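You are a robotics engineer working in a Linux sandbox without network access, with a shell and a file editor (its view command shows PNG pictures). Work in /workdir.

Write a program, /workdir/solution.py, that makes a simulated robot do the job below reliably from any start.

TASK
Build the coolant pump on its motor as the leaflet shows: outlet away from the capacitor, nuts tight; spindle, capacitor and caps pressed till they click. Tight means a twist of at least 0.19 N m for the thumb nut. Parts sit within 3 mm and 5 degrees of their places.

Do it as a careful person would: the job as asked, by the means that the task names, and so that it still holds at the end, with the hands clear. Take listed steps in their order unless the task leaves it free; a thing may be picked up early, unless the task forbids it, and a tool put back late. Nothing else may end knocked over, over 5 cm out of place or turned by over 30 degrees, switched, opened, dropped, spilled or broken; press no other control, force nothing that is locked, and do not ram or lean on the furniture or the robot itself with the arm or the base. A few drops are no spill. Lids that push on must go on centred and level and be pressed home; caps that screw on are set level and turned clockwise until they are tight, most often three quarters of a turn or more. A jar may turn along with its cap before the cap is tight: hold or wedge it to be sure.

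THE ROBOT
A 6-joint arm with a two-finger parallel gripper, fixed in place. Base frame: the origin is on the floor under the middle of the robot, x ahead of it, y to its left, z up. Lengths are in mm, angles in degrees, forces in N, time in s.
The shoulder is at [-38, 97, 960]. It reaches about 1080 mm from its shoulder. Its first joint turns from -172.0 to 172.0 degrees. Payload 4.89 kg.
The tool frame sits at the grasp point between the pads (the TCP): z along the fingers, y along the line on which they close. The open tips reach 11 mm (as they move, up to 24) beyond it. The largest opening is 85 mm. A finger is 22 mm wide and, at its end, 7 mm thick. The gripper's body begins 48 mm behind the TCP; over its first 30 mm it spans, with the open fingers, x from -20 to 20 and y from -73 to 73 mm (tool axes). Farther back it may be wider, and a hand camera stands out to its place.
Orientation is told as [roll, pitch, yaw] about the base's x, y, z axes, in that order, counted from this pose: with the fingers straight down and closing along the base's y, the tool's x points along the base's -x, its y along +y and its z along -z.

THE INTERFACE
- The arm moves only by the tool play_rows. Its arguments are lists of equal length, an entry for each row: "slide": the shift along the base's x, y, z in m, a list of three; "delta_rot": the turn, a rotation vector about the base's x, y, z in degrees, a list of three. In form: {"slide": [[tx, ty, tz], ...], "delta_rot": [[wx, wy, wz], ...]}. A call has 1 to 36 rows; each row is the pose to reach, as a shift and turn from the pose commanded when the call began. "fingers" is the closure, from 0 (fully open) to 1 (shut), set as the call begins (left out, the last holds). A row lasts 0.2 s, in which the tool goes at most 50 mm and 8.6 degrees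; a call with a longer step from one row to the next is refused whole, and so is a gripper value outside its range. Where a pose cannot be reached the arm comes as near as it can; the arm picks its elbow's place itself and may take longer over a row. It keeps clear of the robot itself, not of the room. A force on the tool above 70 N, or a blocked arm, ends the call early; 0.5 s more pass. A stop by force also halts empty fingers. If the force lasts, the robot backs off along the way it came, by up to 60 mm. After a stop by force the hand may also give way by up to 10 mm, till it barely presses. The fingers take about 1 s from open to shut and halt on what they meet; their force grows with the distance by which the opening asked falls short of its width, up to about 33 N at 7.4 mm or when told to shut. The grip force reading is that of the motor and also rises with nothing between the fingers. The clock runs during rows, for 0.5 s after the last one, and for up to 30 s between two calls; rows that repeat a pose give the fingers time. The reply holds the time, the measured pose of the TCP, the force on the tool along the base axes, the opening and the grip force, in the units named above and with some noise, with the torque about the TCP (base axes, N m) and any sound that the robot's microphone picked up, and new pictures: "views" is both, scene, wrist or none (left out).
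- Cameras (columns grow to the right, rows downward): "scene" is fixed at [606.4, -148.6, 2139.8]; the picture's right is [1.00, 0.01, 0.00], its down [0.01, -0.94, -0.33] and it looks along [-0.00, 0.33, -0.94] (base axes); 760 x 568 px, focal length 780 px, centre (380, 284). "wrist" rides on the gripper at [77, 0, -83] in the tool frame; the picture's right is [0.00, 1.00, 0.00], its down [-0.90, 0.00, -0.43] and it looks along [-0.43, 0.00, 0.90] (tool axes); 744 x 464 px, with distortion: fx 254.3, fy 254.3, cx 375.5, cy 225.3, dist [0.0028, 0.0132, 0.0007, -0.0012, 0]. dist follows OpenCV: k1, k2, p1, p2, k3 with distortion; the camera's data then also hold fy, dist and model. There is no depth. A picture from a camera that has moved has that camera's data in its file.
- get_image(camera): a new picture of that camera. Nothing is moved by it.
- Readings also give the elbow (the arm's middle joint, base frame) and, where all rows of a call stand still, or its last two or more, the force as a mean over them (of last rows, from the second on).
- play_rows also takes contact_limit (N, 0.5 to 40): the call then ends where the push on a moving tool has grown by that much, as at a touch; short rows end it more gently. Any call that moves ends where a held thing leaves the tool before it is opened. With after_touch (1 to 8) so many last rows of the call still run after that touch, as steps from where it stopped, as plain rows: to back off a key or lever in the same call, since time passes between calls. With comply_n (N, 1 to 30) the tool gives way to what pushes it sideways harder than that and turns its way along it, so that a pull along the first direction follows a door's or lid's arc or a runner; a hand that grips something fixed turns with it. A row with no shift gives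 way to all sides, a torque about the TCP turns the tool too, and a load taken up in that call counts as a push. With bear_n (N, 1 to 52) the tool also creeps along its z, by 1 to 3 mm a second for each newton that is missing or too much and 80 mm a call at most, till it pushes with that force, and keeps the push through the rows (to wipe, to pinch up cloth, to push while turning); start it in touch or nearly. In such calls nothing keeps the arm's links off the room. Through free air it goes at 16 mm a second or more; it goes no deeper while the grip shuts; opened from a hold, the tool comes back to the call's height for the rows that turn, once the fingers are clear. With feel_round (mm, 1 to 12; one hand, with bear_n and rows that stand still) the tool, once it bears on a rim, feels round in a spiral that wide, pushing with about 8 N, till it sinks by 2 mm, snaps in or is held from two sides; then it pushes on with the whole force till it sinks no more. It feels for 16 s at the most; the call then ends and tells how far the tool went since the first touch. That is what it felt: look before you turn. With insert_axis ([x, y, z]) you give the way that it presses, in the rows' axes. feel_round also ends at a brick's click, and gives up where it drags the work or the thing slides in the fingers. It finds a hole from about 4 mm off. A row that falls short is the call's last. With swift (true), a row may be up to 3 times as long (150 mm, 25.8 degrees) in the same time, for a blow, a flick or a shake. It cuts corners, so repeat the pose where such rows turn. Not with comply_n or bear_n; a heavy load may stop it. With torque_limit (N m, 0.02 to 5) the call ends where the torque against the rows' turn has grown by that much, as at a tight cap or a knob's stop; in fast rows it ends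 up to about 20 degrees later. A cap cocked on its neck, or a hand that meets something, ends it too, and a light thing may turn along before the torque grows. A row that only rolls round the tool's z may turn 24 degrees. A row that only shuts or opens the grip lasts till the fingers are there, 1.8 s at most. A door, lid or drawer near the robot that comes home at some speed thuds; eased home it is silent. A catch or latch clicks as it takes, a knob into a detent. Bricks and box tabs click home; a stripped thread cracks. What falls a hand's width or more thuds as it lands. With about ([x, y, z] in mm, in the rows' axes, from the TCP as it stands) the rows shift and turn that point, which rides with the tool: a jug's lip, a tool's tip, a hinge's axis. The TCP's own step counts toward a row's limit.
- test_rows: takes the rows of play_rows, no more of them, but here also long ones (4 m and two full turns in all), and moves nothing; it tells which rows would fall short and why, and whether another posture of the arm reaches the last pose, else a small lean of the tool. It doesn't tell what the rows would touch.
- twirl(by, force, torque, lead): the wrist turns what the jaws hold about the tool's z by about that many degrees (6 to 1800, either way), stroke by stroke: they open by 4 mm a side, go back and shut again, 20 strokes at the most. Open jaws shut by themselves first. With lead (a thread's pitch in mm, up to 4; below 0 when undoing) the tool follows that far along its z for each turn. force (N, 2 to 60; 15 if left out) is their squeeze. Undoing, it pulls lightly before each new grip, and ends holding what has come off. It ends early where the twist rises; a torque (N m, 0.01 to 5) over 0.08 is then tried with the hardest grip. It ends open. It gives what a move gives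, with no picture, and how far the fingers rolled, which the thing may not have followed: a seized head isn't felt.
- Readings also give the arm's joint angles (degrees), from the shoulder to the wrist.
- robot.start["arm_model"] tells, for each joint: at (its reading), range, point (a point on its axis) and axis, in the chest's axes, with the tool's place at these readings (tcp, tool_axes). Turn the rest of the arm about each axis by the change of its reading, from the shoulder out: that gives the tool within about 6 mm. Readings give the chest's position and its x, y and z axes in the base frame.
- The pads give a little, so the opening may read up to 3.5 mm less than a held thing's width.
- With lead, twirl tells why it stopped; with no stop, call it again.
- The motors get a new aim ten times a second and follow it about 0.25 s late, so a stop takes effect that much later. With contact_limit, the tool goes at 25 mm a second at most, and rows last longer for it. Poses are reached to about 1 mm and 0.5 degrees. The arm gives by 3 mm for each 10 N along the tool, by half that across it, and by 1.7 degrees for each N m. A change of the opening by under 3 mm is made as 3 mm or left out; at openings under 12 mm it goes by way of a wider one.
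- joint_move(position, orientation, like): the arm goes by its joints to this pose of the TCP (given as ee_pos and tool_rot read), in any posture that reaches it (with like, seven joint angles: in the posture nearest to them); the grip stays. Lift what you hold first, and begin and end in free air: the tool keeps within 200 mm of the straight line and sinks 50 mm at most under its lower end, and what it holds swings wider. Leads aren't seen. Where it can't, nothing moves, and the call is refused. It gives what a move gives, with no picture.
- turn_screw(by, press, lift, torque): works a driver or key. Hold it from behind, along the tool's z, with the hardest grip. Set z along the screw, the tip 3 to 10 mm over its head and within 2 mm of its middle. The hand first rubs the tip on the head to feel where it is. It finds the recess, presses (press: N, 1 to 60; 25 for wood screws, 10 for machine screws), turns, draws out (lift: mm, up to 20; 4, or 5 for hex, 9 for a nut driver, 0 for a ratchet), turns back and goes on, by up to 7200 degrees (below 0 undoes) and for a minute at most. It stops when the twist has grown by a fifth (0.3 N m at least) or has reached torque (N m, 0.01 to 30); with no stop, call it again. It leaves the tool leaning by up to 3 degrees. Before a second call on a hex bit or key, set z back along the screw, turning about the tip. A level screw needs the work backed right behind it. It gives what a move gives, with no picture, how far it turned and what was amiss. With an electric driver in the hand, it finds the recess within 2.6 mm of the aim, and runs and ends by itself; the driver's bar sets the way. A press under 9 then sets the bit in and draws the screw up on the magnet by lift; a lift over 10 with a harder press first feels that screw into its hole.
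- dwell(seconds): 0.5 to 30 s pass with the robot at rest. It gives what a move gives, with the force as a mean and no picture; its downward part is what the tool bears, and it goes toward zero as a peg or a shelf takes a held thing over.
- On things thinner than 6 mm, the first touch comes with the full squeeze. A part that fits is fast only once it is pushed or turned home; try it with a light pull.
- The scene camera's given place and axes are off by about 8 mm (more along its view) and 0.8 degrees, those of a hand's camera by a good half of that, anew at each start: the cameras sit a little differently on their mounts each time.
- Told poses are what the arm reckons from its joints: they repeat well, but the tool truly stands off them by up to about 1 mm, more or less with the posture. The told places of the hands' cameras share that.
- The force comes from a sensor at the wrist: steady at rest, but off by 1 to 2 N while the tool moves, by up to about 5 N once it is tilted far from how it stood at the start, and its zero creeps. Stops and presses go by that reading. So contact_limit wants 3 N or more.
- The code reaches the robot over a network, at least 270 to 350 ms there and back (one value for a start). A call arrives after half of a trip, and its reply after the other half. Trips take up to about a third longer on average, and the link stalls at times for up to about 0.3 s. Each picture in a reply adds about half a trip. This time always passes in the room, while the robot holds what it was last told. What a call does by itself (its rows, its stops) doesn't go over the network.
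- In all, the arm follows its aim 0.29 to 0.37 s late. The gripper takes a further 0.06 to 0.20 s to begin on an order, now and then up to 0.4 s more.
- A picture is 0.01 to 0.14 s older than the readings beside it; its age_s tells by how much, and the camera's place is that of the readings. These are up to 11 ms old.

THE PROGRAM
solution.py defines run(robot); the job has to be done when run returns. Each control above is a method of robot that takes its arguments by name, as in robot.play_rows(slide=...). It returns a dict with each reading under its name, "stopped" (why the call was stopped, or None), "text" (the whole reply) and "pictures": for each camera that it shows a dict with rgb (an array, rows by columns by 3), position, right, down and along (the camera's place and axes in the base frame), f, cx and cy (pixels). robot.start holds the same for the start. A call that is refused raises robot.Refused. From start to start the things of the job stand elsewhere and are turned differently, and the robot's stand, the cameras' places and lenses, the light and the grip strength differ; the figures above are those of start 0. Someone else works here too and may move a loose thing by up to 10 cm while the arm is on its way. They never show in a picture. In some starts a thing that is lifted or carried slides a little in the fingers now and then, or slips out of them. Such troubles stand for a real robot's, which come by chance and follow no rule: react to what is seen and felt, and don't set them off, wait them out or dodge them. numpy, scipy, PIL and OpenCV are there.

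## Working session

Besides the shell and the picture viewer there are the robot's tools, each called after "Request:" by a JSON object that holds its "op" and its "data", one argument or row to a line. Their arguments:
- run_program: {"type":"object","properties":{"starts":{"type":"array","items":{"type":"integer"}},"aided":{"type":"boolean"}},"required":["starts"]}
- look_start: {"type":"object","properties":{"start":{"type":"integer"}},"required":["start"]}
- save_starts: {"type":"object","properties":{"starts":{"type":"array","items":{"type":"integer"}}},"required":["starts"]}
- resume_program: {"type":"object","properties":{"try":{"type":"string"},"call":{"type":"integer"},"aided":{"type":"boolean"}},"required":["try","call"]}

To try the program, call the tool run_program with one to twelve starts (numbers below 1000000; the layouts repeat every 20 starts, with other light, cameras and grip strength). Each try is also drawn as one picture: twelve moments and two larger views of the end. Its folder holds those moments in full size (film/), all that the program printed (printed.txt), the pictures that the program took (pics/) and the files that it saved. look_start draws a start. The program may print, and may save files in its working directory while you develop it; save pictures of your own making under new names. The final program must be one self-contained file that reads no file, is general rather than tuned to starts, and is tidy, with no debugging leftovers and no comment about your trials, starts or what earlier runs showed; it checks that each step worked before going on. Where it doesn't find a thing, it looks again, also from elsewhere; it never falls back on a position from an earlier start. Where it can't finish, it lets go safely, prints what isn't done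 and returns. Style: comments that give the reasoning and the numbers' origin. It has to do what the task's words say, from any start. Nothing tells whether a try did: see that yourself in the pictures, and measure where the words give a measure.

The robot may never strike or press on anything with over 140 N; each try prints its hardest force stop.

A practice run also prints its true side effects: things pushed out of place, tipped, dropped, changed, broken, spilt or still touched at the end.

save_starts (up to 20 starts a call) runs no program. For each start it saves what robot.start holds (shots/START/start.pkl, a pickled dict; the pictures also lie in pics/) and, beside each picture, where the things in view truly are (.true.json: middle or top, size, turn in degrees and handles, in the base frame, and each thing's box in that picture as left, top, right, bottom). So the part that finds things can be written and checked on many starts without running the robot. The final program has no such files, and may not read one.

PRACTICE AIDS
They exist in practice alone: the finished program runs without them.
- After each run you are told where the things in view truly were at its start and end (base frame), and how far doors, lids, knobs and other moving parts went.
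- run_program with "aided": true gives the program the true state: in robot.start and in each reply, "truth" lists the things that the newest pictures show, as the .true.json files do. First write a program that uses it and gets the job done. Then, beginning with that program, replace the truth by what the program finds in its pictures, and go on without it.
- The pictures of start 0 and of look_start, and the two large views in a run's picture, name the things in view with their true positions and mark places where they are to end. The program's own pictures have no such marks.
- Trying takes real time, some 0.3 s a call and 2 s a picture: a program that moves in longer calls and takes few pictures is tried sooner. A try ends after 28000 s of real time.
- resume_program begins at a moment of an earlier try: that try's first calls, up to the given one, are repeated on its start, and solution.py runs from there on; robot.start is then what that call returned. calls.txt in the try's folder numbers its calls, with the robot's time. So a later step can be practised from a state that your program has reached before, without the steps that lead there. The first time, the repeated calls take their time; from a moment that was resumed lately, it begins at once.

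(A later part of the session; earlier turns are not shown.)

Request:
{"op": "run_program", "data": {
  "starts": [56,49,53,57,58,59,47,48,54,60,62,63],
  "aided": true
}}

```text
start 56: the program ran to its end; ended at 2321 s after 455 calls; force stops 0; side effects: none; picture: runs/030_start56/film.png
truly, at the start (base frame, mm): pump motor middle [518.0, 500.0, 816.0], turned 25.0 degrees; magnet can middle [375.0, 858.0, 760.0], turned -92.0 degrees; thrust washer middle [362.0, 598.0, 761.0], turned -52.0 degrees; magnet impeller middle [281.0, 588.0, 758.0], turned -179.0 degrees; thrust washer middle [325.0, 646.0, 761.0], turned -52.0 degrees; casing seal middle [403.0, 764.0, 762.0], turned -52.0 degrees; pump casing middle [871.0, 191.0, 777.0], turned -141.0 degrees; ceramic spindle middle [409.0, 635.0, 782.0], turned -52.0 degrees; thumb nut middle [675.0, 431.0, 747.0], turned 150.0 degrees; thumb nut middle [607.0, 296.0, 757.0], turned 32.0 degrees; thumb nut middle [653.0, 165.0, 747.0], turned -126.0 degrees; thumb nut middle [699.0, 244.0, 757.0], turned 11.0 degrees; port cap middle [755.0, 366.0, 758.0], turned -160.0 degrees; port cap middle [725.0, 552.0, 748.0], turned 54.0 degrees; motor capacitor middle [371.0, 459.0, 752.0], turned -111.0 degrees; parts board middle [735.0, 311.0, 748.0], turned -45.0 degrees
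truly, at the end (base frame, mm): pump motor middle [518.0, 500.0, 816.0], turned 25.0 degrees; magnet can middle [534.0, 508.0, 834.0], turned -74.0 degrees; thrust washer middle [362.0, 598.0, 761.0], turned -52.0 degrees; magnet impeller middle [281.0, 588.0, 758.0], turned -179.0 degrees; thrust washer middle [325.0, 646.0, 761.0], turned -52.0 degrees; casing seal middle [403.0, 764.0, 762.0], turned -52.0 degrees; pump casing middle [871.0, 191.0, 777.0], turned -141.0 degrees; ceramic spindle middle [540.0, 512.0, 844.0], turned 91.0 degrees; thumb nut middle [675.0, 431.0, 747.0], turned 150.0 degrees; thumb nut middle [607.0, 296.0, 757.0], turned 32.0 degrees; thumb nut middle [653.0, 165.0, 747.0], turned -126.0 degrees; thumb nut middle [699.0, 244.0, 757.0], turned 11.0 degrees; port cap middle [755.0, 366.0, 758.0], turned -160.0 degrees; port cap middle [725.0, 552.0, 748.0], turned 54.0 degrees; motor capacitor middle [371.0, 459.0, 752.0], turned -111.0 degrees; parts board middle [384.0, 692.0, 761.0], turned -52.0 degrees
magnet can: the part slipped out of the fingers
magnet can: the magnet can could not be set upright
spindle: the part slipped out of the fingers
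spindle: there is no way to take hold of the spindle
spindle: there is no way to take hold of the spindle
spindle: there is no way to take hold of the spindle
step 1 FAILED
all done
t 2320.4 real 3374 in calls 1361 pics 246

start 49: the program ran to its end; ended at 548 s after 103 calls; force stops 0; side effects: none; picture: runs/030_start49/film.png
truly, at the start (base frame, mm): pump motor middle [532.0, 573.0, 816.0], turned 44.0 degrees; magnet can middle [479.0, 706.0, 763.0], turned -52.0 degrees; thrust washer middle [303.0, 563.0, 761.0], turned -40.0 degrees; magnet impeller middle [212.0, 698.0, 768.0], turned -121.0 degrees; thrust washer middle [257.0, 602.0, 761.0], turned -40.0 degrees; casing seal middle [311.0, 734.0, 762.0], turned -40.0 degrees; pump casing middle [734.0, 396.0, 787.0], turned -53.0 degrees; ceramic spindle middle [342.0, 608.0, 782.0], turned -40.0 degrees; thumb nut middle [495.0, 381.0, 747.0], turned -17.0 degrees; thumb nut middle [847.0, 309.0, 757.0], turned 78.0 degrees; thumb nut middle [707.0, 284.0, 757.0], turned -174.0 degrees; thumb nut middle [398.0, 510.0, 747.0], turned 172.0 degrees; port cap middle [722.0, 157.0, 753.0], turned 165.0 degrees; port cap middle [517.0, 318.0, 748.0], turned 84.0 degrees; motor capacitor middle [272.0, 829.0, 752.0], turned 31.0 degrees; parts board middle [737.0, 320.0, 748.0], turned -42.0 degrees
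truly, at the end (base frame, mm): pump motor middle [532.0, 573.0, 816.0], turned 44.0 degrees; magnet can middle [675.0, 379.0, 773.0], turned -177.0 degrees; thrust washer middle [303.0, 563.0, 761.0], turned -40.0 degrees; magnet impeller middle [212.0, 698.0, 768.0], turned -121.0 degrees; thrust washer middle [257.0, 602.0, 761.0], turned -40.0 degrees; casing seal middle [311.0, 734.0, 762.0], turned -40.0 degrees; pump casing middle [735.0, 396.0, 787.0], turned -53.0 degrees; ceramic spindle middle [342.0, 608.0, 782.0], turned -40.0 degrees; thumb nut middle [495.0, 381.0, 747.0], turned -17.0 degrees; thumb nut middle [847.0, 309.0, 757.0], turned 78.0 degrees; thumb nut middle [707.0, 284.0, 757.0], turned -174.0 degrees; thumb nut middle [398.0, 510.0, 747.0], turned 172.0 degrees; port cap middle [722.0, 157.0, 753.0], turned 165.0 degrees; port cap middle [517.0, 318.0, 748.0], turned 84.0 degrees; motor capacitor middle [272.0, 829.0, 752.0], turned 31.0 degrees; parts board middle [737.0, 320.0, 748.0], turned -42.0 degrees
magnet can: the part slipped out of the fingers
magnet can: there is no way to take hold of the magnet can
magnet can: there is no way to take hold of the magnet can
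magnet can: there is no way to take hold of the magnet can
step 0 FAILED
all done
t 547.8 real 1279 in calls 335 pics 63

start 53: the program ran to its end; ended at 948 s after 190 calls; force stops 0; side effects: none; picture: runs/030_start53/film.png
truly, at the start (base frame, mm): pump motor middle [496.0, 341.0, 816.0], turned -50.0 degrees; magnet can middle [478.0, 554.0, 760.0], turned 117.0 degrees; thrust washer middle [280.0, 482.0, 761.0], turned -54.0 degrees; magnet impeller middle [395.0, 437.0, 758.0], turned 32.0 degrees; thrust washer middle [244.0, 530.0, 761.0], turned -54.0 degrees; casing seal middle [327.0, 646.0, 762.0], turned -54.0 degrees; pump casing middle [704.0, -50.0, 781.0], turned -36.0 degrees; ceramic spindle middle [328.0, 517.0, 782.0], turned -54.0 degrees; thumb nut middle [720.0, 56.0, 757.0], turned 13.0 degrees; thumb nut middle [412.0, 180.0, 747.0], turned -82.0 degrees; thumb nut middle [308.0, 297.0, 747.0], turned -166.0 degrees; thumb nut middle [496.0, 172.0, 747.0], turned 139.0 degrees; port cap middle [751.0, 98.0, 758.0], turned 47.0 degrees; port cap middle [626.0, 188.0, 758.0], turned -63.0 degrees; motor capacitor middle [378.0, 610.0, 762.0], turned 24.0 degrees; parts board middle [305.0, 574.0, 761.0], turned -54.0 degrees
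truly, at the end (base frame, mm): pump motor middle [496.0, 341.0, 816.0], turned -50.0 degrees; magnet can middle [504.0, 322.0, 855.0], turned 91.0 degrees; thrust washer middle [280.0, 482.0, 761.0], turned -54.0 degrees; magnet impeller middle [395.0, 437.0, 758.0], turned 32.0 degrees; thrust washer middle [244.0, 530.0, 761.0], turned -54.0 degrees; casing seal middle [327.0, 646.0, 762.0], turned -54.0 degrees; pump casing middle [704.0, -50.0, 781.0], turned -36.0 degrees; ceramic spindle middle [328.0, 517.0, 782.0], turned -54.0 degrees; thumb nut middle [720.0, 56.0, 757.0], turned 13.0 degrees; thumb nut middle [412.0, 180.0, 747.0], turned -82.0 degrees; thumb nut middle [308.0, 297.0, 747.0], turned -166.0 degrees; thumb nut middle [496.0, 172.0, 747.0], turned 139.0 degrees; port cap middle [751.0, 98.0, 758.0], turned 47.0 degrees; port cap middle [626.0, 188.0, 758.0], turned -63.0 degrees; motor capacitor middle [378.0, 610.0, 762.0], turned 24.0 degrees; parts board middle [625.0, 97.0, 748.0], turned -44.0 degrees
magnet can: the part slipped out of the fingers
magnet can: no magnet can is to be seen
magnet can: no magnet can is to be seen
magnet can: no magnet can is to be seen
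step 0 FAILED
all done
t 947.5 real 2876 in calls 589 pics 173

start 57: the program ran to its end; ended at 1090 s after 236 calls; force stops 0; side effects: none; picture: runs/030_start57/film.png
truly, at the start (base frame, mm): pump motor middle [472.0, 365.0, 816.0], turned 131.0 degrees; magnet can middle [381.0, 672.0, 760.0], turned 174.0 degrees; thrust washer middle [228.0, 479.0, 761.0], turned -67.0 degrees; magnet impeller middle [534.0, 483.0, 758.0], turned 87.0 degrees; thrust washer middle [204.0, 534.0, 761.0], turned -67.0 degrees; casing seal middle [311.0, 628.0, 762.0], turned -67.0 degrees; pump casing middle [682.0, 318.0, 787.0], turned 130.0 degrees; ceramic spindle middle [283.0, 502.0, 782.0], turned -67.0 degrees; thumb nut middle [314.0, 355.0, 747.0], turned 126.0 degrees; thumb nut middle [716.0, 141.0, 757.0], turned 19.0 degrees; thumb nut middle [626.0, -22.0, 747.0], turned -169.0 degrees; thumb nut middle [481.0, 130.0, 747.0], turned 53.0 degrees; port cap middle [664.0, 193.0, 758.0], turned 151.0 degrees; port cap middle [412.0, 194.0, 748.0], turned -170.0 degrees; motor capacitor middle [457.0, 499.0, 753.0], turned -38.0 degrees; parts board middle [665.0, 170.0, 748.0], turned -45.0 degrees
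truly, at the end (base frame, mm): pump motor middle [472.0, 365.0, 816.0], turned 131.0 degrees; magnet can middle [460.0, 378.0, 834.0], turned 88.0 degrees; thrust washer middle [228.0, 479.0, 761.0], turned -67.0 degrees; magnet impeller middle [534.0, 483.0, 758.0], turned 87.0 degrees; thrust washer middle [204.0, 534.0, 761.0], turned -67.0 degrees; casing seal middle [311.0, 628.0, 762.0], turned -67.0 degrees; pump casing middle [682.0, 318.0, 787.0], turned 130.0 degrees; ceramic spindle middle [610.0, 433.0, 745.0], turned -171.0 degrees; thumb nut middle [314.0, 355.0, 747.0], turned 125.0 degrees; thumb nut middle [716.0, 141.0, 757.0], turned 19.0 degrees; thumb nut middle [626.0, -22.0, 747.0], turned -169.0 degrees; thumb nut middle [481.0, 130.0, 747.0], turned 53.0 degrees; port cap middle [664.0, 193.0, 758.0], turned 151.0 degrees; port cap middle [412.0, 194.0, 748.0], turned -170.0 degrees; motor capacitor middle [457.0, 499.0, 753.0], turned -38.0 degrees; leaflet middle [649.0, 642.0, 873.0], turned -45.0 degrees
magnet can: the part slipped out of the fingers
spindle: the part slipped out of the fingers
spindle: the fingers did not close on the spindle
spindle: the fingers did not close on the spindle
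spindle: the fingers did not close on the spindle
step 1 FAILED
all done
t 1089.9 real 2084 in calls 674 pics 119

start 58: the program ran to its end; ended at 1035 s after 205 calls; force stops 0; side effects: none; picture: runs/030_start58/film.png
truly, at the start (base frame, mm): pump motor middle [497.0, 340.0, 816.0], turned 16.0 degrees; magnet can middle [546.0, 538.0, 760.0], turned -46.0 degrees; thrust washer middle [350.0, 488.0, 761.0], turned -54.0 degrees; magnet impeller middle [346.0, 770.0, 758.0], turned -134.0 degrees; thrust washer middle [315.0, 537.0, 761.0], turned -54.0 degrees; casing seal middle [398.0, 653.0, 762.0], turned -54.0 degrees; pump casing middle [856.0, 234.0, 787.0], turned 6.0 degrees; ceramic spindle middle [399.0, 524.0, 782.0], turned -54.0 degrees; thumb nut middle [595.0, 605.0, 747.0], turned 28.0 degrees; thumb nut middle [694.0, 497.0, 747.0], turned -104.0 degrees; thumb nut middle [568.0, 196.0, 747.0], turned -91.0 degrees; thumb nut middle [669.0, 447.0, 747.0], turned -19.0 degrees; port cap middle [763.0, 436.0, 748.0], turned 29.0 degrees; port cap middle [781.0, 133.0, 758.0], turned 72.0 degrees; motor capacitor middle [454.0, 516.0, 762.0], turned -38.0 degrees; parts board middle [376.0, 581.0, 761.0], turned -54.0 degrees
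truly, at the end (base frame, mm): pump motor middle [497.0, 340.0, 816.0], turned 16.0 degrees; magnet can middle [514.0, 344.0, 834.0], turned -47.0 degrees; thrust washer middle [350.0, 488.0, 761.0], turned -54.0 degrees; magnet impeller middle [346.0, 770.0, 758.0], turned -134.0 degrees; thrust washer middle [315.0, 537.0, 761.0], turned -54.0 degrees; casing seal middle [398.0, 653.0, 762.0], turned -54.0 degrees; pump casing middle [856.0, 234.0, 787.0], turned 6.0 degrees; ceramic spindle middle [523.0, 335.0, 849.0], turned -143.0 degrees; thumb nut middle [595.0, 605.0, 747.0], turned 28.0 degrees; thumb nut middle [694.0, 497.0, 747.0], turned -104.0 degrees; thumb nut middle [568.0, 196.0, 747.0], turned -91.0 degrees; thumb nut middle [669.0, 447.0, 747.0], turned -19.0 degrees; port cap middle [763.0, 436.0, 748.0], turned 29.0 degrees; port cap middle [781.0, 133.0, 758.0], turned 72.0 degrees; motor capacitor middle [499.0, 437.0, 752.0], turned -64.0 degrees; parts board middle [735.0, 240.0, 748.0], turned -45.0 degrees
magnet can: the part slipped out of the fingers
spindle: the part slipped out of the fingers
spindle: there is no way to take hold of the spindle
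spindle: there is no way to take hold of the spindle
spindle: there is no way to take hold of the spindle
step 1 FAILED
all done
t 1034.7 real 2605 in calls 661 pics 135

start 59: the program ran to its end; ended at 967 s after 207 calls; force stops 0; side effects: none; picture: runs/030_start59/film.png
truly, at the start (base frame, mm): pump motor middle [393.0, 379.0, 816.0], turned -49.0 degrees; magnet can middle [185.0, 419.0, 760.0], turned -23.0 degrees; thrust washer middle [227.0, 474.0, 761.0], turned -43.0 degrees; magnet impeller middle [100.0, 475.0, 758.0], turned -35.0 degrees; thrust washer middle [183.0, 515.0, 761.0], turned -43.0 degrees; casing seal middle [242.0, 644.0, 762.0], turned -43.0 degrees; pump casing middle [600.0, 274.0, 787.0], turned 50.0 degrees; ceramic spindle middle [268.0, 518.0, 782.0], turned -43.0 degrees; thumb nut middle [239.0, 356.0, 747.0], turned 114.0 degrees; thumb nut middle [457.0, 159.0, 757.0], turned 54.0 degrees; thumb nut middle [319.0, 196.0, 747.0], turned -172.0 degrees; thumb nut middle [262.0, 302.0, 747.0], turned -75.0 degrees; port cap middle [428.0, 225.0, 748.0], turned -69.0 degrees; port cap middle [749.0, 67.0, 748.0], turned 61.0 degrees; motor capacitor middle [102.0, 653.0, 753.0], turned 12.0 degrees; parts board middle [594.0, 170.0, 748.0], turned -45.0 degrees
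truly, at the end (base frame, mm): pump motor middle [393.0, 379.0, 816.0], turned -49.0 degrees; magnet can middle [404.0, 370.0, 855.0], turned -75.0 degrees; thrust washer middle [227.0, 474.0, 761.0], turned -43.0 degrees; magnet impeller middle [100.0, 475.0, 758.0], turned -35.0 degrees; thrust washer middle [183.0, 515.0, 761.0], turned -43.0 degrees; casing seal middle [242.0, 644.0, 762.0], turned -43.0 degrees; pump casing middle [600.0, 274.0, 787.0], turned 50.0 degrees; ceramic spindle middle [268.0, 518.0, 782.0], turned -43.0 degrees; thumb nut middle [239.0, 356.0, 747.0], turned 114.0 degrees; thumb nut middle [457.0, 159.0, 757.0], turned 54.0 degrees; thumb nut middle [319.0, 196.0, 747.0], turned -172.0 degrees; thumb nut middle [262.0, 302.0, 747.0], turned -75.0 degrees; port cap middle [428.0, 225.0, 748.0], turned -69.0 degrees; port cap middle [749.0, 67.0, 748.0], turned 61.0 degrees; motor capacitor middle [102.0, 653.0, 753.0], turned 12.0 degrees; parts board middle [234.0, 570.0, 761.0], turned -43.0 degrees
magnet can: the part slipped out of the fingers
magnet can: no magnet can is to be seen
magnet can: no magnet can is to be seen
magnet can: no magnet can is to be seen
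step 0 FAILED
all done
t 966.6 real 2773 in calls 611 pics 190

start 47: the program ran to its end; ended at 952 s after 156 calls; force stops 0; side effects: none; picture: runs/030_start47/film.png
truly, at the start (base frame, mm): pump motor middle [524.0, 559.0, 816.0], turned -46.0 degrees; magnet can middle [222.0, 686.0, 770.0], turned 123.0 degrees; thrust washer middle [327.0, 609.0, 761.0], turned -49.0 degrees; magnet impeller middle [647.0, 617.0, 758.0], turned -18.0 degrees; thrust washer middle [287.0, 654.0, 761.0], turned -49.0 degrees; casing seal middle [360.0, 777.0, 762.0], turned -49.0 degrees; pump casing middle [722.0, 464.0, 787.0], turned -127.0 degrees; ceramic spindle middle [372.0, 648.0, 782.0], turned -49.0 degrees; thumb nut middle [869.0, 264.0, 747.0], turned 108.0 degrees; thumb nut middle [385.0, 529.0, 747.0], turned 136.0 degrees; thumb nut middle [690.0, 316.0, 757.0], turned 82.0 degrees; thumb nut middle [364.0, 442.0, 747.0], turned -42.0 degrees; port cap middle [440.0, 382.0, 748.0], turned -86.0 degrees; port cap middle [520.0, 361.0, 748.0], turned 48.0 degrees; motor capacitor middle [193.0, 763.0, 752.0], turned -166.0 degrees; parts board middle [344.0, 703.0, 761.0], turned -49.0 degrees
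truly, at the end (base frame, mm): pump motor middle [524.0, 559.0, 816.0], turned -46.0 degrees; magnet can middle [537.0, 546.0, 834.0], turned 80.0 degrees; thrust washer middle [327.0, 609.0, 761.0], turned -49.0 degrees; magnet impeller middle [647.0, 617.0, 758.0], turned -18.0 degrees; thrust washer middle [287.0, 654.0, 761.0], turned -49.0 degrees; casing seal middle [360.0, 777.0, 762.0], turned -49.0 degrees; pump casing middle [722.0, 464.0, 787.0], turned -127.0 degrees; ceramic spindle middle [372.0, 648.0, 782.0], turned -73.0 degrees; thumb nut middle [869.0, 264.0, 747.0], turned 108.0 degrees; thumb nut middle [385.0, 529.0, 747.0], turned 136.0 degrees; thumb nut middle [690.0, 316.0, 757.0], turned 82.0 degrees; thumb nut middle [364.0, 442.0, 747.0], turned -42.0 degrees; port cap middle [440.0, 382.0, 748.0], turned -86.0 degrees; port cap middle [520.0, 361.0, 748.0], turned 48.0 degrees; motor capacitor middle [193.0, 763.0, 752.0], turned -166.0 degrees; parts board middle [751.0, 348.0, 748.0], turned -29.0 degrees
magnet can: the part slipped out of the fingers
spindle: the part slipped out of the fingers
spindle: there is no way to take hold of the spindle
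spindle: there is no way to take hold of the spindle
spindle: there is no way to take hold of the spindle
step 1 FAILED
all done
t 951.8 real 2439 in calls 559 pics 103

start 48: the program ran to its end; ended at 2037 s after 373 calls; force stops 0; side effects: none; picture: runs/030_start48/film.png
truly, at the start (base frame, mm): pump motor middle [560.0, 452.0, 816.0], turned 47.0 degrees; magnet can middle [311.0, 376.0, 760.0], turned -78.0 degrees; thrust washer middle [354.0, 487.0, 761.0], turned -42.0 degrees; magnet impeller middle [214.0, 545.0, 758.0], turned -93.0 degrees; thrust washer middle [310.0, 528.0, 761.0], turned -42.0 degrees; casing seal middle [368.0, 658.0, 762.0], turned -42.0 degrees; pump casing middle [806.0, 56.0, 783.0], turned -125.0 degrees; ceramic spindle middle [395.0, 532.0, 782.0], turned -42.0 degrees; thumb nut middle [654.0, 362.0, 747.0], turned 34.0 degrees; thumb nut middle [527.0, 279.0, 747.0], turned -30.0 degrees; thumb nut middle [806.0, 396.0, 747.0], turned 161.0 degrees; thumb nut middle [765.0, 180.0, 757.0], turned 85.0 degrees; port cap middle [700.0, -4.0, 754.0], turned 36.0 degrees; port cap middle [389.0, 275.0, 748.0], turned 110.0 degrees; motor capacitor middle [531.0, 591.0, 752.0], turned -57.0 degrees; parts board middle [710.0, 156.0, 748.0], turned -48.0 degrees
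truly, at the end (base frame, mm): pump motor middle [560.0, 452.0, 816.0], turned 47.0 degrees; magnet can middle [572.0, 465.0, 834.0], turned -36.0 degrees; thrust washer middle [354.0, 487.0, 761.0], turned -42.0 degrees; magnet impeller middle [214.0, 545.0, 758.0], turned -93.0 degrees; thrust washer middle [310.0, 528.0, 761.0], turned -42.0 degrees; casing seal middle [368.0, 658.0, 762.0], turned -42.0 degrees; pump casing middle [806.0, 56.0, 783.0], turned -125.0 degrees; ceramic spindle middle [489.0, 495.0, 769.0], turned -61.0 degrees; thumb nut middle [654.0, 362.0, 747.0], turned 34.0 degrees; thumb nut middle [527.0, 279.0, 747.0], turned -30.0 degrees; thumb nut middle [806.0, 396.0, 747.0], turned 161.0 degrees; thumb nut middle [765.0, 180.0, 757.0], turned 85.0 degrees; port cap middle [700.0, -4.0, 754.0], turned 36.0 degrees; port cap middle [389.0, 275.0, 748.0], turned 110.0 degrees; motor capacitor middle [531.0, 591.0, 752.0], turned -57.0 degrees; parts board middle [710.0, 156.0, 748.0], turned -48.0 degrees
magnet can: the part slipped out of the fingers
magnet can: no magnet can is to be seen
magnet can: no magnet can is to be seen
spindle: the part slipped out of the fingers
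spindle: there is no way to take hold of the spindle
spindle: there is no way to take hold of the spindle
spindle: there is no way to take hold of the spindle
step 1 FAILED
all done
t 2037.2 real 3533 in calls 1164 pics 286

start 54: the program did not end by itself; ended at 716 s after 151 calls; force stops 0; side effects: mp can on the floor; picture: runs/030_start54/film.png
truly, at the start (base frame, mm): pump motor middle [397.0, 348.0, 816.0], turned -180.0 degrees; magnet can middle [118.0, 382.0, 760.0], turned -3.0 degrees; thrust washer middle [168.0, 424.0, 761.0], turned -41.0 degrees; magnet impeller middle [299.0, 619.0, 758.0], turned -30.0 degrees; thrust washer middle [123.0, 463.0, 761.0], turned -41.0 degrees; casing seal middle [177.0, 595.0, 762.0], turned -41.0 degrees; pump casing middle [681.0, 136.0, 787.0], turned -158.0 degrees; ceramic spindle middle [207.0, 469.0, 782.0], turned -41.0 degrees; thumb nut middle [506.0, 44.0, 747.0], turned -90.0 degrees; thumb nut middle [298.0, 221.0, 747.0], turned 80.0 degrees; thumb nut middle [578.0, 10.0, 751.0], turned -74.0 degrees; thumb nut middle [413.0, 129.0, 747.0], turned 82.0 degrees; port cap middle [511.0, 244.0, 754.0], turned 119.0 degrees; port cap middle [645.0, 338.0, 753.0], turned -125.0 degrees; motor capacitor middle [58.0, 569.0, 758.0], turned 139.0 degrees; parts board middle [614.0, 174.0, 748.0], turned -52.0 degrees
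truly, at the end (base frame, mm): pump motor middle [397.0, 348.0, 816.0], turned -180.0 degrees; thrust washer middle [168.0, 424.0, 761.0], turned -41.0 degrees; magnet impeller middle [299.0, 619.0, 758.0], turned -30.0 degrees; thrust washer middle [123.0, 463.0, 761.0], turned -41.0 degrees; casing seal middle [177.0, 595.0, 762.0], turned -41.0 degrees; pump casing middle [681.0, 136.0, 787.0], turned -158.0 degrees; ceramic spindle middle [207.0, 469.0, 782.0], turned -41.0 degrees; thumb nut middle [506.0, 44.0, 747.0], turned -90.0 degrees; thumb nut middle [298.0, 221.0, 747.0], turned 80.0 degrees; thumb nut middle [578.0, 10.0, 751.0], turned -74.0 degrees; thumb nut middle [413.0, 129.0, 747.0], turned 82.0 degrees; port cap middle [511.0, 244.0, 754.0], turned 119.0 degrees; port cap middle [645.0, 338.0, 753.0], turned -125.0 degrees; motor capacitor middle [58.0, 569.0, 758.0], turned 139.0 degrees; parts board middle [614.0, 174.0, 748.0], turned -52.0 degrees
magnet can: the part slipped out of the fingers
magnet can: no magnet can is to be seen

start 60: the program ran to its end; ended at 1194 s after 224 calls; force stops 0; side effects: none; picture: runs/030_start60/film.png
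truly, at the start (base frame, mm): pump motor middle [582.0, 394.0, 816.0], turned -45.0 degrees; magnet can middle [450.0, 734.0, 760.0], turned -134.0 degrees; thrust washer middle [371.0, 475.0, 761.0], turned -38.0 degrees; magnet impeller middle [521.0, 524.0, 758.0], turned -145.0 degrees; thrust washer middle [323.0, 512.0, 761.0], turned -38.0 degrees; casing seal middle [371.0, 646.0, 762.0], turned -38.0 degrees; pump casing middle [927.0, 164.0, 787.0], turned 47.0 degrees; ceramic spindle middle [407.0, 522.0, 782.0], turned -38.0 degrees; thumb nut middle [804.0, 344.0, 752.0], turned -142.0 degrees; thumb nut middle [453.0, 264.0, 747.0], turned -2.0 degrees; thumb nut middle [694.0, 33.0, 747.0], turned -13.0 degrees; thumb nut middle [734.0, 430.0, 747.0], turned 30.0 degrees; port cap middle [818.0, 49.0, 754.0], turned -108.0 degrees; port cap middle [605.0, 236.0, 748.0], turned -39.0 degrees; motor capacitor middle [193.0, 552.0, 752.0], turned -81.0 degrees
truly, at the end (base frame, mm): pump motor middle [582.0, 394.0, 816.0], turned -45.0 degrees; magnet can middle [594.0, 382.0, 834.0], turned 30.0 degrees; thrust washer middle [371.0, 475.0, 761.0], turned -38.0 degrees; magnet impeller middle [521.0, 524.0, 758.0], turned -145.0 degrees; thrust washer middle [323.0, 512.0, 761.0], turned -38.0 degrees; casing seal middle [371.0, 646.0, 762.0], turned -38.0 degrees; pump casing middle [927.0, 164.0, 787.0], turned 47.0 degrees; ceramic spindle middle [599.0, 375.0, 855.0], turned 52.0 degrees; thumb nut middle [804.0, 344.0, 752.0], turned -142.0 degrees; thumb nut middle [453.0, 264.0, 747.0], turned -2.0 degrees; thumb nut middle [694.0, 33.0, 747.0], turned -13.0 degrees; thumb nut middle [734.0, 430.0, 747.0], turned 30.0 degrees; port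 cap middle [818.0, 49.0, 754.0], turned -108.0 degrees; port cap middle [605.0, 236.0, 748.0], turned -39.0 degrees; motor capacitor middle [193.0, 552.0, 752.0], turned -81.0 degrees; parts board middle [805.0, 188.0, 748.0], turned -53.0 degrees
magnet can: the part slipped out of the fingers
spindle: the part slipped out of the fingers
spindle: there is no way to take hold of the spindle
spindle: there is no way to take hold of the spindle
spindle: there is no way to take hold of the spindle
step 1 FAILED
all done
t 1193.4 real 2705 in calls 736 pics 139

start 62: the program ran to its end; ended at 1265 s after 238 calls; force stops 0; side effects: none; picture: runs/030_start62/film.png
truly, at the start (base frame, mm): pump motor middle [330.0, 437.0, 816.0], turned 168.0 degrees; magnet can middle [544.0, 518.0, 760.0], turned 140.0 degrees; thrust washer middle [221.0, 609.0, 761.0], turned -42.0 degrees; magnet impeller middle [432.0, 672.0, 758.0], turned -167.0 degrees; thrust washer middle [176.0, 649.0, 761.0], turned -42.0 degrees; casing seal middle [233.0, 779.0, 762.0], turned -42.0 degrees; pump casing middle [654.0, 335.0, 787.0], turned -61.0 degrees; ceramic spindle middle [261.0, 653.0, 782.0], turned -42.0 degrees; thumb nut middle [598.0, 266.0, 757.0], turned -115.0 degrees; thumb nut middle [535.0, 211.0, 757.0], turned 104.0 degrees; thumb nut middle [659.0, 193.0, 757.0], turned 21.0 degrees; thumb nut middle [452.0, 567.0, 747.0], turned -31.0 degrees; port cap middle [617.0, 154.0, 758.0], turned -141.0 degrees; port cap middle [382.0, 279.0, 748.0], turned -39.0 degrees; motor capacitor middle [100.0, 622.0, 752.0], turned -82.0 degrees; parts board middle [579.0, 246.0, 748.0], turned -57.0 degrees
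truly, at the end (base frame, mm): pump motor middle [330.0, 437.0, 816.0], turned 168.0 degrees; magnet can middle [313.0, 441.0, 834.0], turned -87.0 degrees; thrust washer middle [221.0, 609.0, 761.0], turned -42.0 degrees; magnet impeller middle [432.0, 672.0, 758.0], turned -167.0 degrees; thrust washer middle [176.0, 649.0, 761.0], turned -42.0 degrees; casing seal middle [233.0, 779.0, 762.0], turned -42.0 degrees; pump casing middle [654.0, 335.0, 787.0], turned -61.0 degrees; ceramic spindle middle [315.0, 446.0, 844.0], turned -16.0 degrees; thumb nut middle [598.0, 266.0, 757.0], turned -115.0 degrees; thumb nut middle [535.0, 211.0, 757.0], turned 104.0 degrees; thumb nut middle [659.0, 193.0, 757.0], turned 21.0 degrees; thumb nut middle [452.0, 567.0, 747.0], turned -31.0 degrees; port cap middle [617.0, 154.0, 758.0], turned -141.0 degrees; port cap middle [382.0, 279.0, 748.0], turned -39.0 degrees; motor capacitor middle [100.0, 622.0, 752.0], turned -82.0 degrees; parts board middle [579.0, 246.0, 748.0], turned -57.0 degrees
magnet can: the part slipped out of the fingers
magnet can: the part slipped out of the fingers
spindle: the part slipped out of the fingers
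spindle: there is no way to take hold of the spindle
spindle: there is no way to take hold of the spindle
spindle: there is no way to take hold of the spindle
step 1 FAILED
all done
t 1264.8 real 2777 in calls 811 pics 148

start 63: the program ran to its end; ended at 961 s after 160 calls; force stops 0; side effects: none; picture: runs/030_start63/film.png
truly, at the start (base frame, mm): pump motor middle [485.0, 357.0, 816.0], turned 50.0 degrees; magnet can middle [216.0, 535.0, 760.0], turned 147.0 degrees; thrust washer middle [324.0, 592.0, 761.0], turned -35.0 degrees; magnet impeller middle [616.0, 566.0, 758.0], turned 103.0 degrees; thrust washer middle [275.0, 627.0, 761.0], turned -35.0 degrees; casing seal middle [317.0, 763.0, 762.0], turned -35.0 degrees; pump casing middle [762.0, 368.0, 787.0], turned -139.0 degrees; ceramic spindle middle [359.0, 641.0, 782.0], turned -35.0 degrees; thumb nut middle [860.0, 344.0, 752.0], turned -137.0 degrees; thumb nut middle [400.0, 457.0, 747.0], turned 166.0 degrees; thumb nut middle [618.0, 173.0, 747.0], turned -3.0 degrees; thumb nut middle [850.0, 225.0, 751.0], turned -125.0 degrees; port cap middle [565.0, 202.0, 748.0], turned -136.0 degrees; port cap middle [614.0, 479.0, 748.0], turned 150.0 degrees; motor capacitor middle [188.0, 662.0, 762.0], turned -172.0 degrees
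truly, at the end (base frame, mm): pump motor middle [485.0, 357.0, 816.0], turned 50.0 degrees; magnet can middle [496.0, 370.0, 834.0], turned 120.0 degrees; thrust washer middle [324.0, 592.0, 761.0], turned -35.0 degrees; magnet impeller middle [616.0, 566.0, 758.0], turned 103.0 degrees; thrust washer middle [275.0, 627.0, 761.0], turned -35.0 degrees; casing seal middle [317.0, 763.0, 762.0], turned -35.0 degrees; pump casing middle [762.0, 368.0, 787.0], turned -139.0 degrees; ceramic spindle middle [359.0, 641.0, 782.0], turned -43.0 degrees; thumb nut middle [860.0, 344.0, 752.0], turned -137.0 degrees; thumb nut middle [400.0, 457.0, 747.0], turned 166.0 degrees; thumb nut middle [850.0, 225.0, 751.0], turned -125.0 degrees; port cap middle [565.0, 202.0, 748.0], turned -136.0 degrees; port cap middle [614.0, 479.0, 748.0], turned 150.0 degrees; motor capacitor middle [188.0, 662.0, 762.0], turned -172.0 degrees; parts board middle [740.0, 284.0, 748.0], turned -47.0 degrees; leaflet middle [799.0, 651.0, 873.0], turned -33.0 degrees
magnet can: the part slipped out of the fingers
spindle: the part slipped out of the fingers
spindle: there is no way to take hold of the spindle
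spindle: there is no way to take hold of the spindle
spindle: there is no way to take hold of the spindle
step 1 FAILED
all done
t 960.4 real 2415 in calls 551 pics 116
```

```bash
cd /workdir
for s in 47 63 57 56; do echo "=== $s"; grep -v "pump d\|survey\|hold d\|lower\|^  \|^$" runs/030_start$s/log.txt | cut -c1-175 | head -42; done
```

```text
=== 47
[16 77] recovered [('gnet can', 222.0, 686.0, 770.0, 0)]
[20 125] inspect magnet can -> magnet can at [222.2 686.3 769.8] err [ 0.2  0.3 -0.2] lean 0/0 sh 0.57 ev 375
[26 148] picked tilt -0.00 slant 0.00 width 57.40
[28 156] DROP hover [536.1 546.1 868.9] from goal [-0.  -0.  24.7]
[30 159] TROUBLE Trouble('the part slipped out of the fingers')
[40 194] recovered [('gnet can', 536.0, 546.0, 933.0, 0), ('gnet can', 539.0, 547.0, 853.0, 11)]
[42 232] locate [ 0.1  0.9 18.8] 4.37 0.36 0.90
[47 248] press touch True 73.75
[48 252] push False 22 73.35 [-3.7 -3.5 18.4] 41.10 False
[50 256] pressed 73.75
[54 264] locate [-0.1 -0.3 -0.1] 0.95 0.56 0.93
[54 264] == state 1 call 54 real 625
[58 282] inspect spindle -> spindle at [372.  648.4 782.1] err [-0.   0.4  0.1] lean 0/0 sh 0.56 ev 72
[65 304] picked tilt 0.00 slant 0.00 width 5.90
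[65 304] DROP rise [372.3 648.9 874.9] from goal [-164.1  103.1   51.3]
[68 309] TROUBLE Trouble('the part slipped out of the fingers')
[78 346] recovered [(' spindle', 372.0, 648.0, 827.0, 0), (' spindle', 372.0, 648.0, 782.0, 0)]
[80 383] locate [ 3.9 -0.5 -0.1] 0.27 0.35 0.13
[84 407] inspect spindle -> spindle at [827.  528.3 758.1] err [ 455.  -119.7  -23.9] lean 55/0 sh 0.67 ev 63
[84 407] TROUBLE Trouble('there is no way to take hold of the spindle')
[93 450] recovered [(' spindle', 372.0, 648.0, 782.0, 0)]
[97 499] inspect spindle -> None
[107 581] inspect spindle -> None
[111 610] inspect spindle -> None
[115 659] inspect spindle -> spindle at [750.6 433.1 766.3] err [ 378.6 -214.9  -15.7] lean 26/0 sh 0.53 ev 22
[115 659] TROUBLE Trouble('there is no way to take hold of the spindle')
[126 709] recovered [(' spindle', 372.0, 648.0, 782.0, 0)]
[130 760] inspect spindle -> None
[134 790] inspect spindle -> None
[146 876] inspect spindle -> None
[150 925] inspect spindle -> spindle at [741.8 425.9 770.6] err [ 369.8 -222.1  -11.4] lean 9/0 sh 0.56 ev 16
[150 925] TROUBLE Trouble('there is no way to take hold of the spindle')
[150 925] FAILED 1
=== 63
[17 81] recovered [('gnet can', 216.0, 535.0, 760.0, 0)]
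[21 129] inspect magnet can -> magnet can at [216.1 534.5 759.6] err [ 0.1 -0.5 -0.4] lean 0/0 sh 0.55 ev 314
[27 150] picked tilt -0.00 slant 0.00 width 58.00
[29 158] DROP hover [495.8 370.8 868.7] from goal [ 0.  -0.  24.8]
[31 161] TROUBLE Trouble('the part slipped out of the fingers')
[42 200] recovered [('gnet can', 496.0, 370.0, 933.0, 1), ('gnet can', 496.0, 370.0, 834.0, 0)]
[44 238] locate [-0.7 -0.1 -0.2] 0.66 0.49 0.95
[44 238] == state 1 call 44 real 621
[48 256] inspect spindle -> spindle at [358.2 641.3 782. ] err [-0.8  0.3  0. ] lean 0/0 sh 0.49 ev 39
[55 278] picked tilt 0.00 slant 0.00 width 6.00
[55 278] DROP rise [358.2 641.6 875. ] from goal [-137.5  271.1   51.6]
[58 283] TROUBLE Trouble('the part slipped out of the fingers')
[67 314] recovered [(' spindle', 359.0, 642.0, 827.0, 0), (' spindle', 359.0, 641.0, 782.0, 0)]
[69 352] locate [-0.4 -4.3  1.2] 1.92 0.25 0.03
[73 374] inspect spindle -> impeller at [793.8 390.8 765.6] err [ 177.8 -175.2    7.6] lean 29/0 sh 0.71 ev 5
[76 399] inspect spindle -> None
[80 434] inspect spindle -> capacitor at [188.2 662.3 762.1] err [0.2 0.3 0.1] lean 90/90 sh 0.57 ev 151
[95 532] inspect spindle -> spindle at [736.1 387.7 766.2] err [ 377.1 -253.3  -15.8] lean 26/0 sh 0.70 ev 28
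[95 532] TROUBLE Trouble('there is no way to take hold of the spindle')
[107 586] recovered [(' spindle', 359.0, 641.0, 782.0, 0)]
[111 636] inspect spindle -> None
[123 725] inspect spindle -> spindle at [797.9 399.5 763.7] err [ 438.9 -241.5  -18.3] lean 126/0 sh 0.42 ev 1
[123 725] TROUBLE Trouble('there is no way to take hold of the spindle')
[134 774] recovered [(' spindle', 359.0, 641.0, 782.0, 0)]
[138 823] inspect spindle -> None
[150 911] inspect spindle -> None
[154 940] inspect spindle -> spindle at [828.  359.2 750. ] err [ 469.  -281.8  -32. ] lean 89/0 sh 0.61 ev 34
[154 940] TROUBLE Trouble('there is no way to take hold of the spindle')
[154 940] FAILED 1
=== 57
[19 86] recovered [('gnet can', 381.0, 672.0, 760.0, 0)]
[23 135] inspect magnet can -> magnet can at [380.8 672.6 760.2] err [-0.2  0.6  0.2] lean 0/0 sh 0.60 ev 428
[29 159] picked tilt 0.00 slant 0.00 width 57.70
[29 159] DROP near [448.6 421.2 915. ] from goal [-11.6  43.1  70.9]
[32 167] TROUBLE Trouble('the part slipped out of the fingers')
[43 203] recovered [('gnet can', 300.0, 400.0, 760.0, 0)]
[45 241] locate [ 0.2  1.4 -1.7] 1.13 0.10 0.00
[49 261] inspect magnet can -> magnet can at [299.8 400.4 759.8] err [-0.2  0.4 -0.2] lean 0/0 sh 0.58 ev 385
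[57 287] picked tilt 0.00 slant 0.00 width 58.00
[67 316] locate [ 0.9  0.4 -0. ] 1.40 0.54 0.96
[67 316] == state 1 call 67 real 707
[71 335] inspect spindle -> spindle at [282.8 502.3 782.1] err [-0.2  0.3  0.1] lean 0/0 sh 0.54 ev 61
[78 358] picked tilt 0.00 slant 0.00 width 5.90
[78 358] DROP carry [356.2 451.1 915. ] from goal [-104.    73.    91.6]
[81 364] TROUBLE Trouble('the part slipped out of the fingers')
[93 406] recovered [(' spindle', 350.0, 464.0, 745.0, 93)]
[95 444] locate [-1.7 -3.5  7.4] 2.19 0.26 0.01
[99 463] inspect spindle -> spindle at [349.7 463.9 744.4] err [-0.3 -0.1 -0.6] lean 93/93 sh 0.80 ev 165
[106 498] picked tilt -2.00 slant -95.00 width 5.90
[112 516] set down tilt -5.00 at [340.  434.  745.4] err [ -0.    0.  -69.6] lean 90/90
[116 539] inspect spindle -> spindle at [340.4 435.1 744.2] err [-0.6  0.1  0.2] lean 93/93 sh 0.79 ev 162
[123 573] picked tilt -2.09 slant -95.00 width 5.90
[129 590] set down tilt -5.00 at [340.  434.  745.4] err [  0.    0.  -69.6] lean 90/90
[133 613] inspect spindle -> spindle at [338.7 434.  745.9] err [-1.3  0.   1.9] lean 96/93 sh 0.79 ev 159
[141 648] TROUBLE Trouble('the fingers did not close on the spindle')
[155 698] recovered [(' spindle', 340.0, 440.0, 744.0, 93)]
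[159 752] inspect spindle -> spindle at [338.9 440.5 745.2] err [-1.1  0.5  1.2] lean 94/93 sh 0.79 ev 162
[166 784] picked tilt 10.95 slant 105.00 width 5.90
[172 801] set down tilt 15.00 at [340.  434.  745.5] err [  1.    0.  -69.5] lean 90/89
[176 822] inspect spindle -> spindle at [339.6 434.2 743.9] err [-0.4  0.2 -0.1] lean 93/93 sh 0.79 ev 163
[185 857] picked tilt 12.22 slant 105.00 width 5.90
[192 884] set down tilt 15.00 at [610.  434.  745.4] err [ -1.    1.  -70.6] lean 90/90
[196 905] inspect spindle -> spindle at [610.4 433.7 745.2] err [-0.6  0.7  1.2] lean 93/93 sh 0.79 ev 165
[204 936] TROUBLE Trouble('the fingers did not close on the spindle')
[217 984] recovered [(' spindle', 610.0, 433.0, 745.0, 93)]
[221 1034] inspect spindle -> spindle at [609.7 434.1 745.2] err [-0.3  1.1  0.2] lean 93/93 sh 0.78 ev 164
[230 1072] TROUBLE Trouble('the fingers did not close on the spindle')
[230 1072] FAILED 1
=== 56
[17 76] recovered [('gnet can', 375.0, 858.0, 760.0, 0)]
[21 128] inspect magnet can -> magnet can at [375.1 857.5 760. ] err [ 0.1 -0.5 -0. ] lean 0/0 sh 0.53 ev 273
[29 171] picked tilt 0.00 slant 0.00 width 57.70
[29 171] DROP rise [371.9 848.6 829.4] from goal [-162.3  340.8  -14.7]
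[32 176] TROUBLE Trouble('the part slipped out of the fingers')
[41 208] recovered [('gnet can', 375.0, 858.0, 804.0, 0), ('gnet can', 288.0, 888.0, 760.0, 180)]
[45 259] inspect magnet can -> magnet can at [288.6 888.6 759.6] err [ 0.6  0.6 -0.4] lean 180/180 sh 0.55 ev 168
[52 294] picked tilt 55.00 slant -125.00 width 57.10
[60 326] set down tilt -35.00 at [306.  881.  769.1] err [  1.    0.  -69.9] lean 91/90
[64 347] inspect magnet can -> magnet can at [292.5 881.7 764.1] err [-0.5 -0.3  1.1] lean 70/69 sh 0.52 ev 227
[72 388] picked tilt -24.18 slant 45.00 width 57.70
[79 413] set down tilt 45.00 at [306. 881. 760.] err [ -1.   0. -70.] lean 0/1
[84 444] inspect magnet can -> magnet can at [307.  881.  759.8] err [-0.   0.  -0.2] lean 0/0 sh 0.52 ev 259
[91 482] picked tilt 0.00 slant 0.00 width 57.70
[97 499] set down tilt 0.00 at [306. 881. 760.] err [  0.   1. -70.] lean 0/0
[101 522] inspect magnet can -> magnet can at [306.  880.6 759.9] err [ 0.  -0.4 -0.1] lean 0/0 sh 0.52 ev 261
[110 562] picked tilt 0.00 slant 0.00 width 57.70
[116 578] set down tilt 0.00 at [306. 881. 760.] err [  1.   1. -71.] lean 0/0
[120 602] inspect magnet can -> magnet can at [305.9 880.2 760.3] err [-0.1  0.2  0.3] lean 0/0 sh 0.52 ev 256
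[127 638] picked tilt 0.00 slant 0.00 width 57.70
[133 654] set down tilt 0.00 at [306.  881.  759.9] err [  1.    1.  -70.1] lean 0/0
[133 654] TROUBLE Trouble('the magnet can could not be set upright')
[143 691] recovered [('gnet can', 306.0, 880.0, 804.0, 0), ('gnet can', 305.0, 880.0, 830.0, 0), ('gnet can', 305.0, 880.0, 760.0, 0)]
[148 748] inspect magnet can -> magnet can at [305.3 879.9 759.7] err [ 0.3 -0.1 -0.3] lean 0/0 sh 0.51 ev 236
[156 785] picked tilt 0.00 slant 0.00 width 57.70
[163 810] set down tilt 0.00 at [156. 761. 760.] err [  1.   1. -70.] lean 0/0
[167 830] inspect magnet can -> magnet can at [155.9 760.7 760.1] err [-0.1 -0.3  0.1] lean 0/0 sh 0.54 ev 306
[175 857] picked tilt 0.00 slant 0.00 width 57.10
[185 887] locate [-0.3  0.1 -0.6] 0.81 0.49 0.98
[185 887] == state 1 call 185 real 1715
[189 904] inspect spindle -> spindle at [408.9 635.2 782. ] err [-0.1  0.2  0. ] lean 0/0 sh 0.54 ev 61
[197 927] picked tilt 0.00 slant 0.00 width 6.10
[197 927] DROP near [528.1 513.8 915. ] from goal [-6.2  6.3 91.5]
[200 933] TROUBLE Trouble('the part slipped out of the fingers')
[209 964] recovered [(' spindle', 409.0, 635.0, 827.0, 0), (' spindle', 225.0, 720.0, 749.0, 79)]
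[211 1002] locate [-3.4 -2.4 -0.2] 2.36 0.24 0.00
[215 1024] inspect spindle -> spindle at [224.8 719.5 750.2] err [-0.2 -0.5  1.2] lean 82/79 sh 0.73 ev 142
[222 1056] picked tilt -2.16 slant 80.00 width 6.10
[230 1085] set down tilt -20.00 at [156. 761. 748.] err [ -0.   0. -70.] lean 100/97
[234 1108] inspect spindle -> spindle at [157.2 759.6 745.6] err [ 0.2 -0.4  0.6] lean 95/93 sh 0.79 ev 157
[242 1138] picked tilt -24.99 slant 70.00 width 5.50
[249 1164] set down tilt 58.00 at [156.  761.  768.3] err [  2.    0.  -70.7] lean 12/10
```

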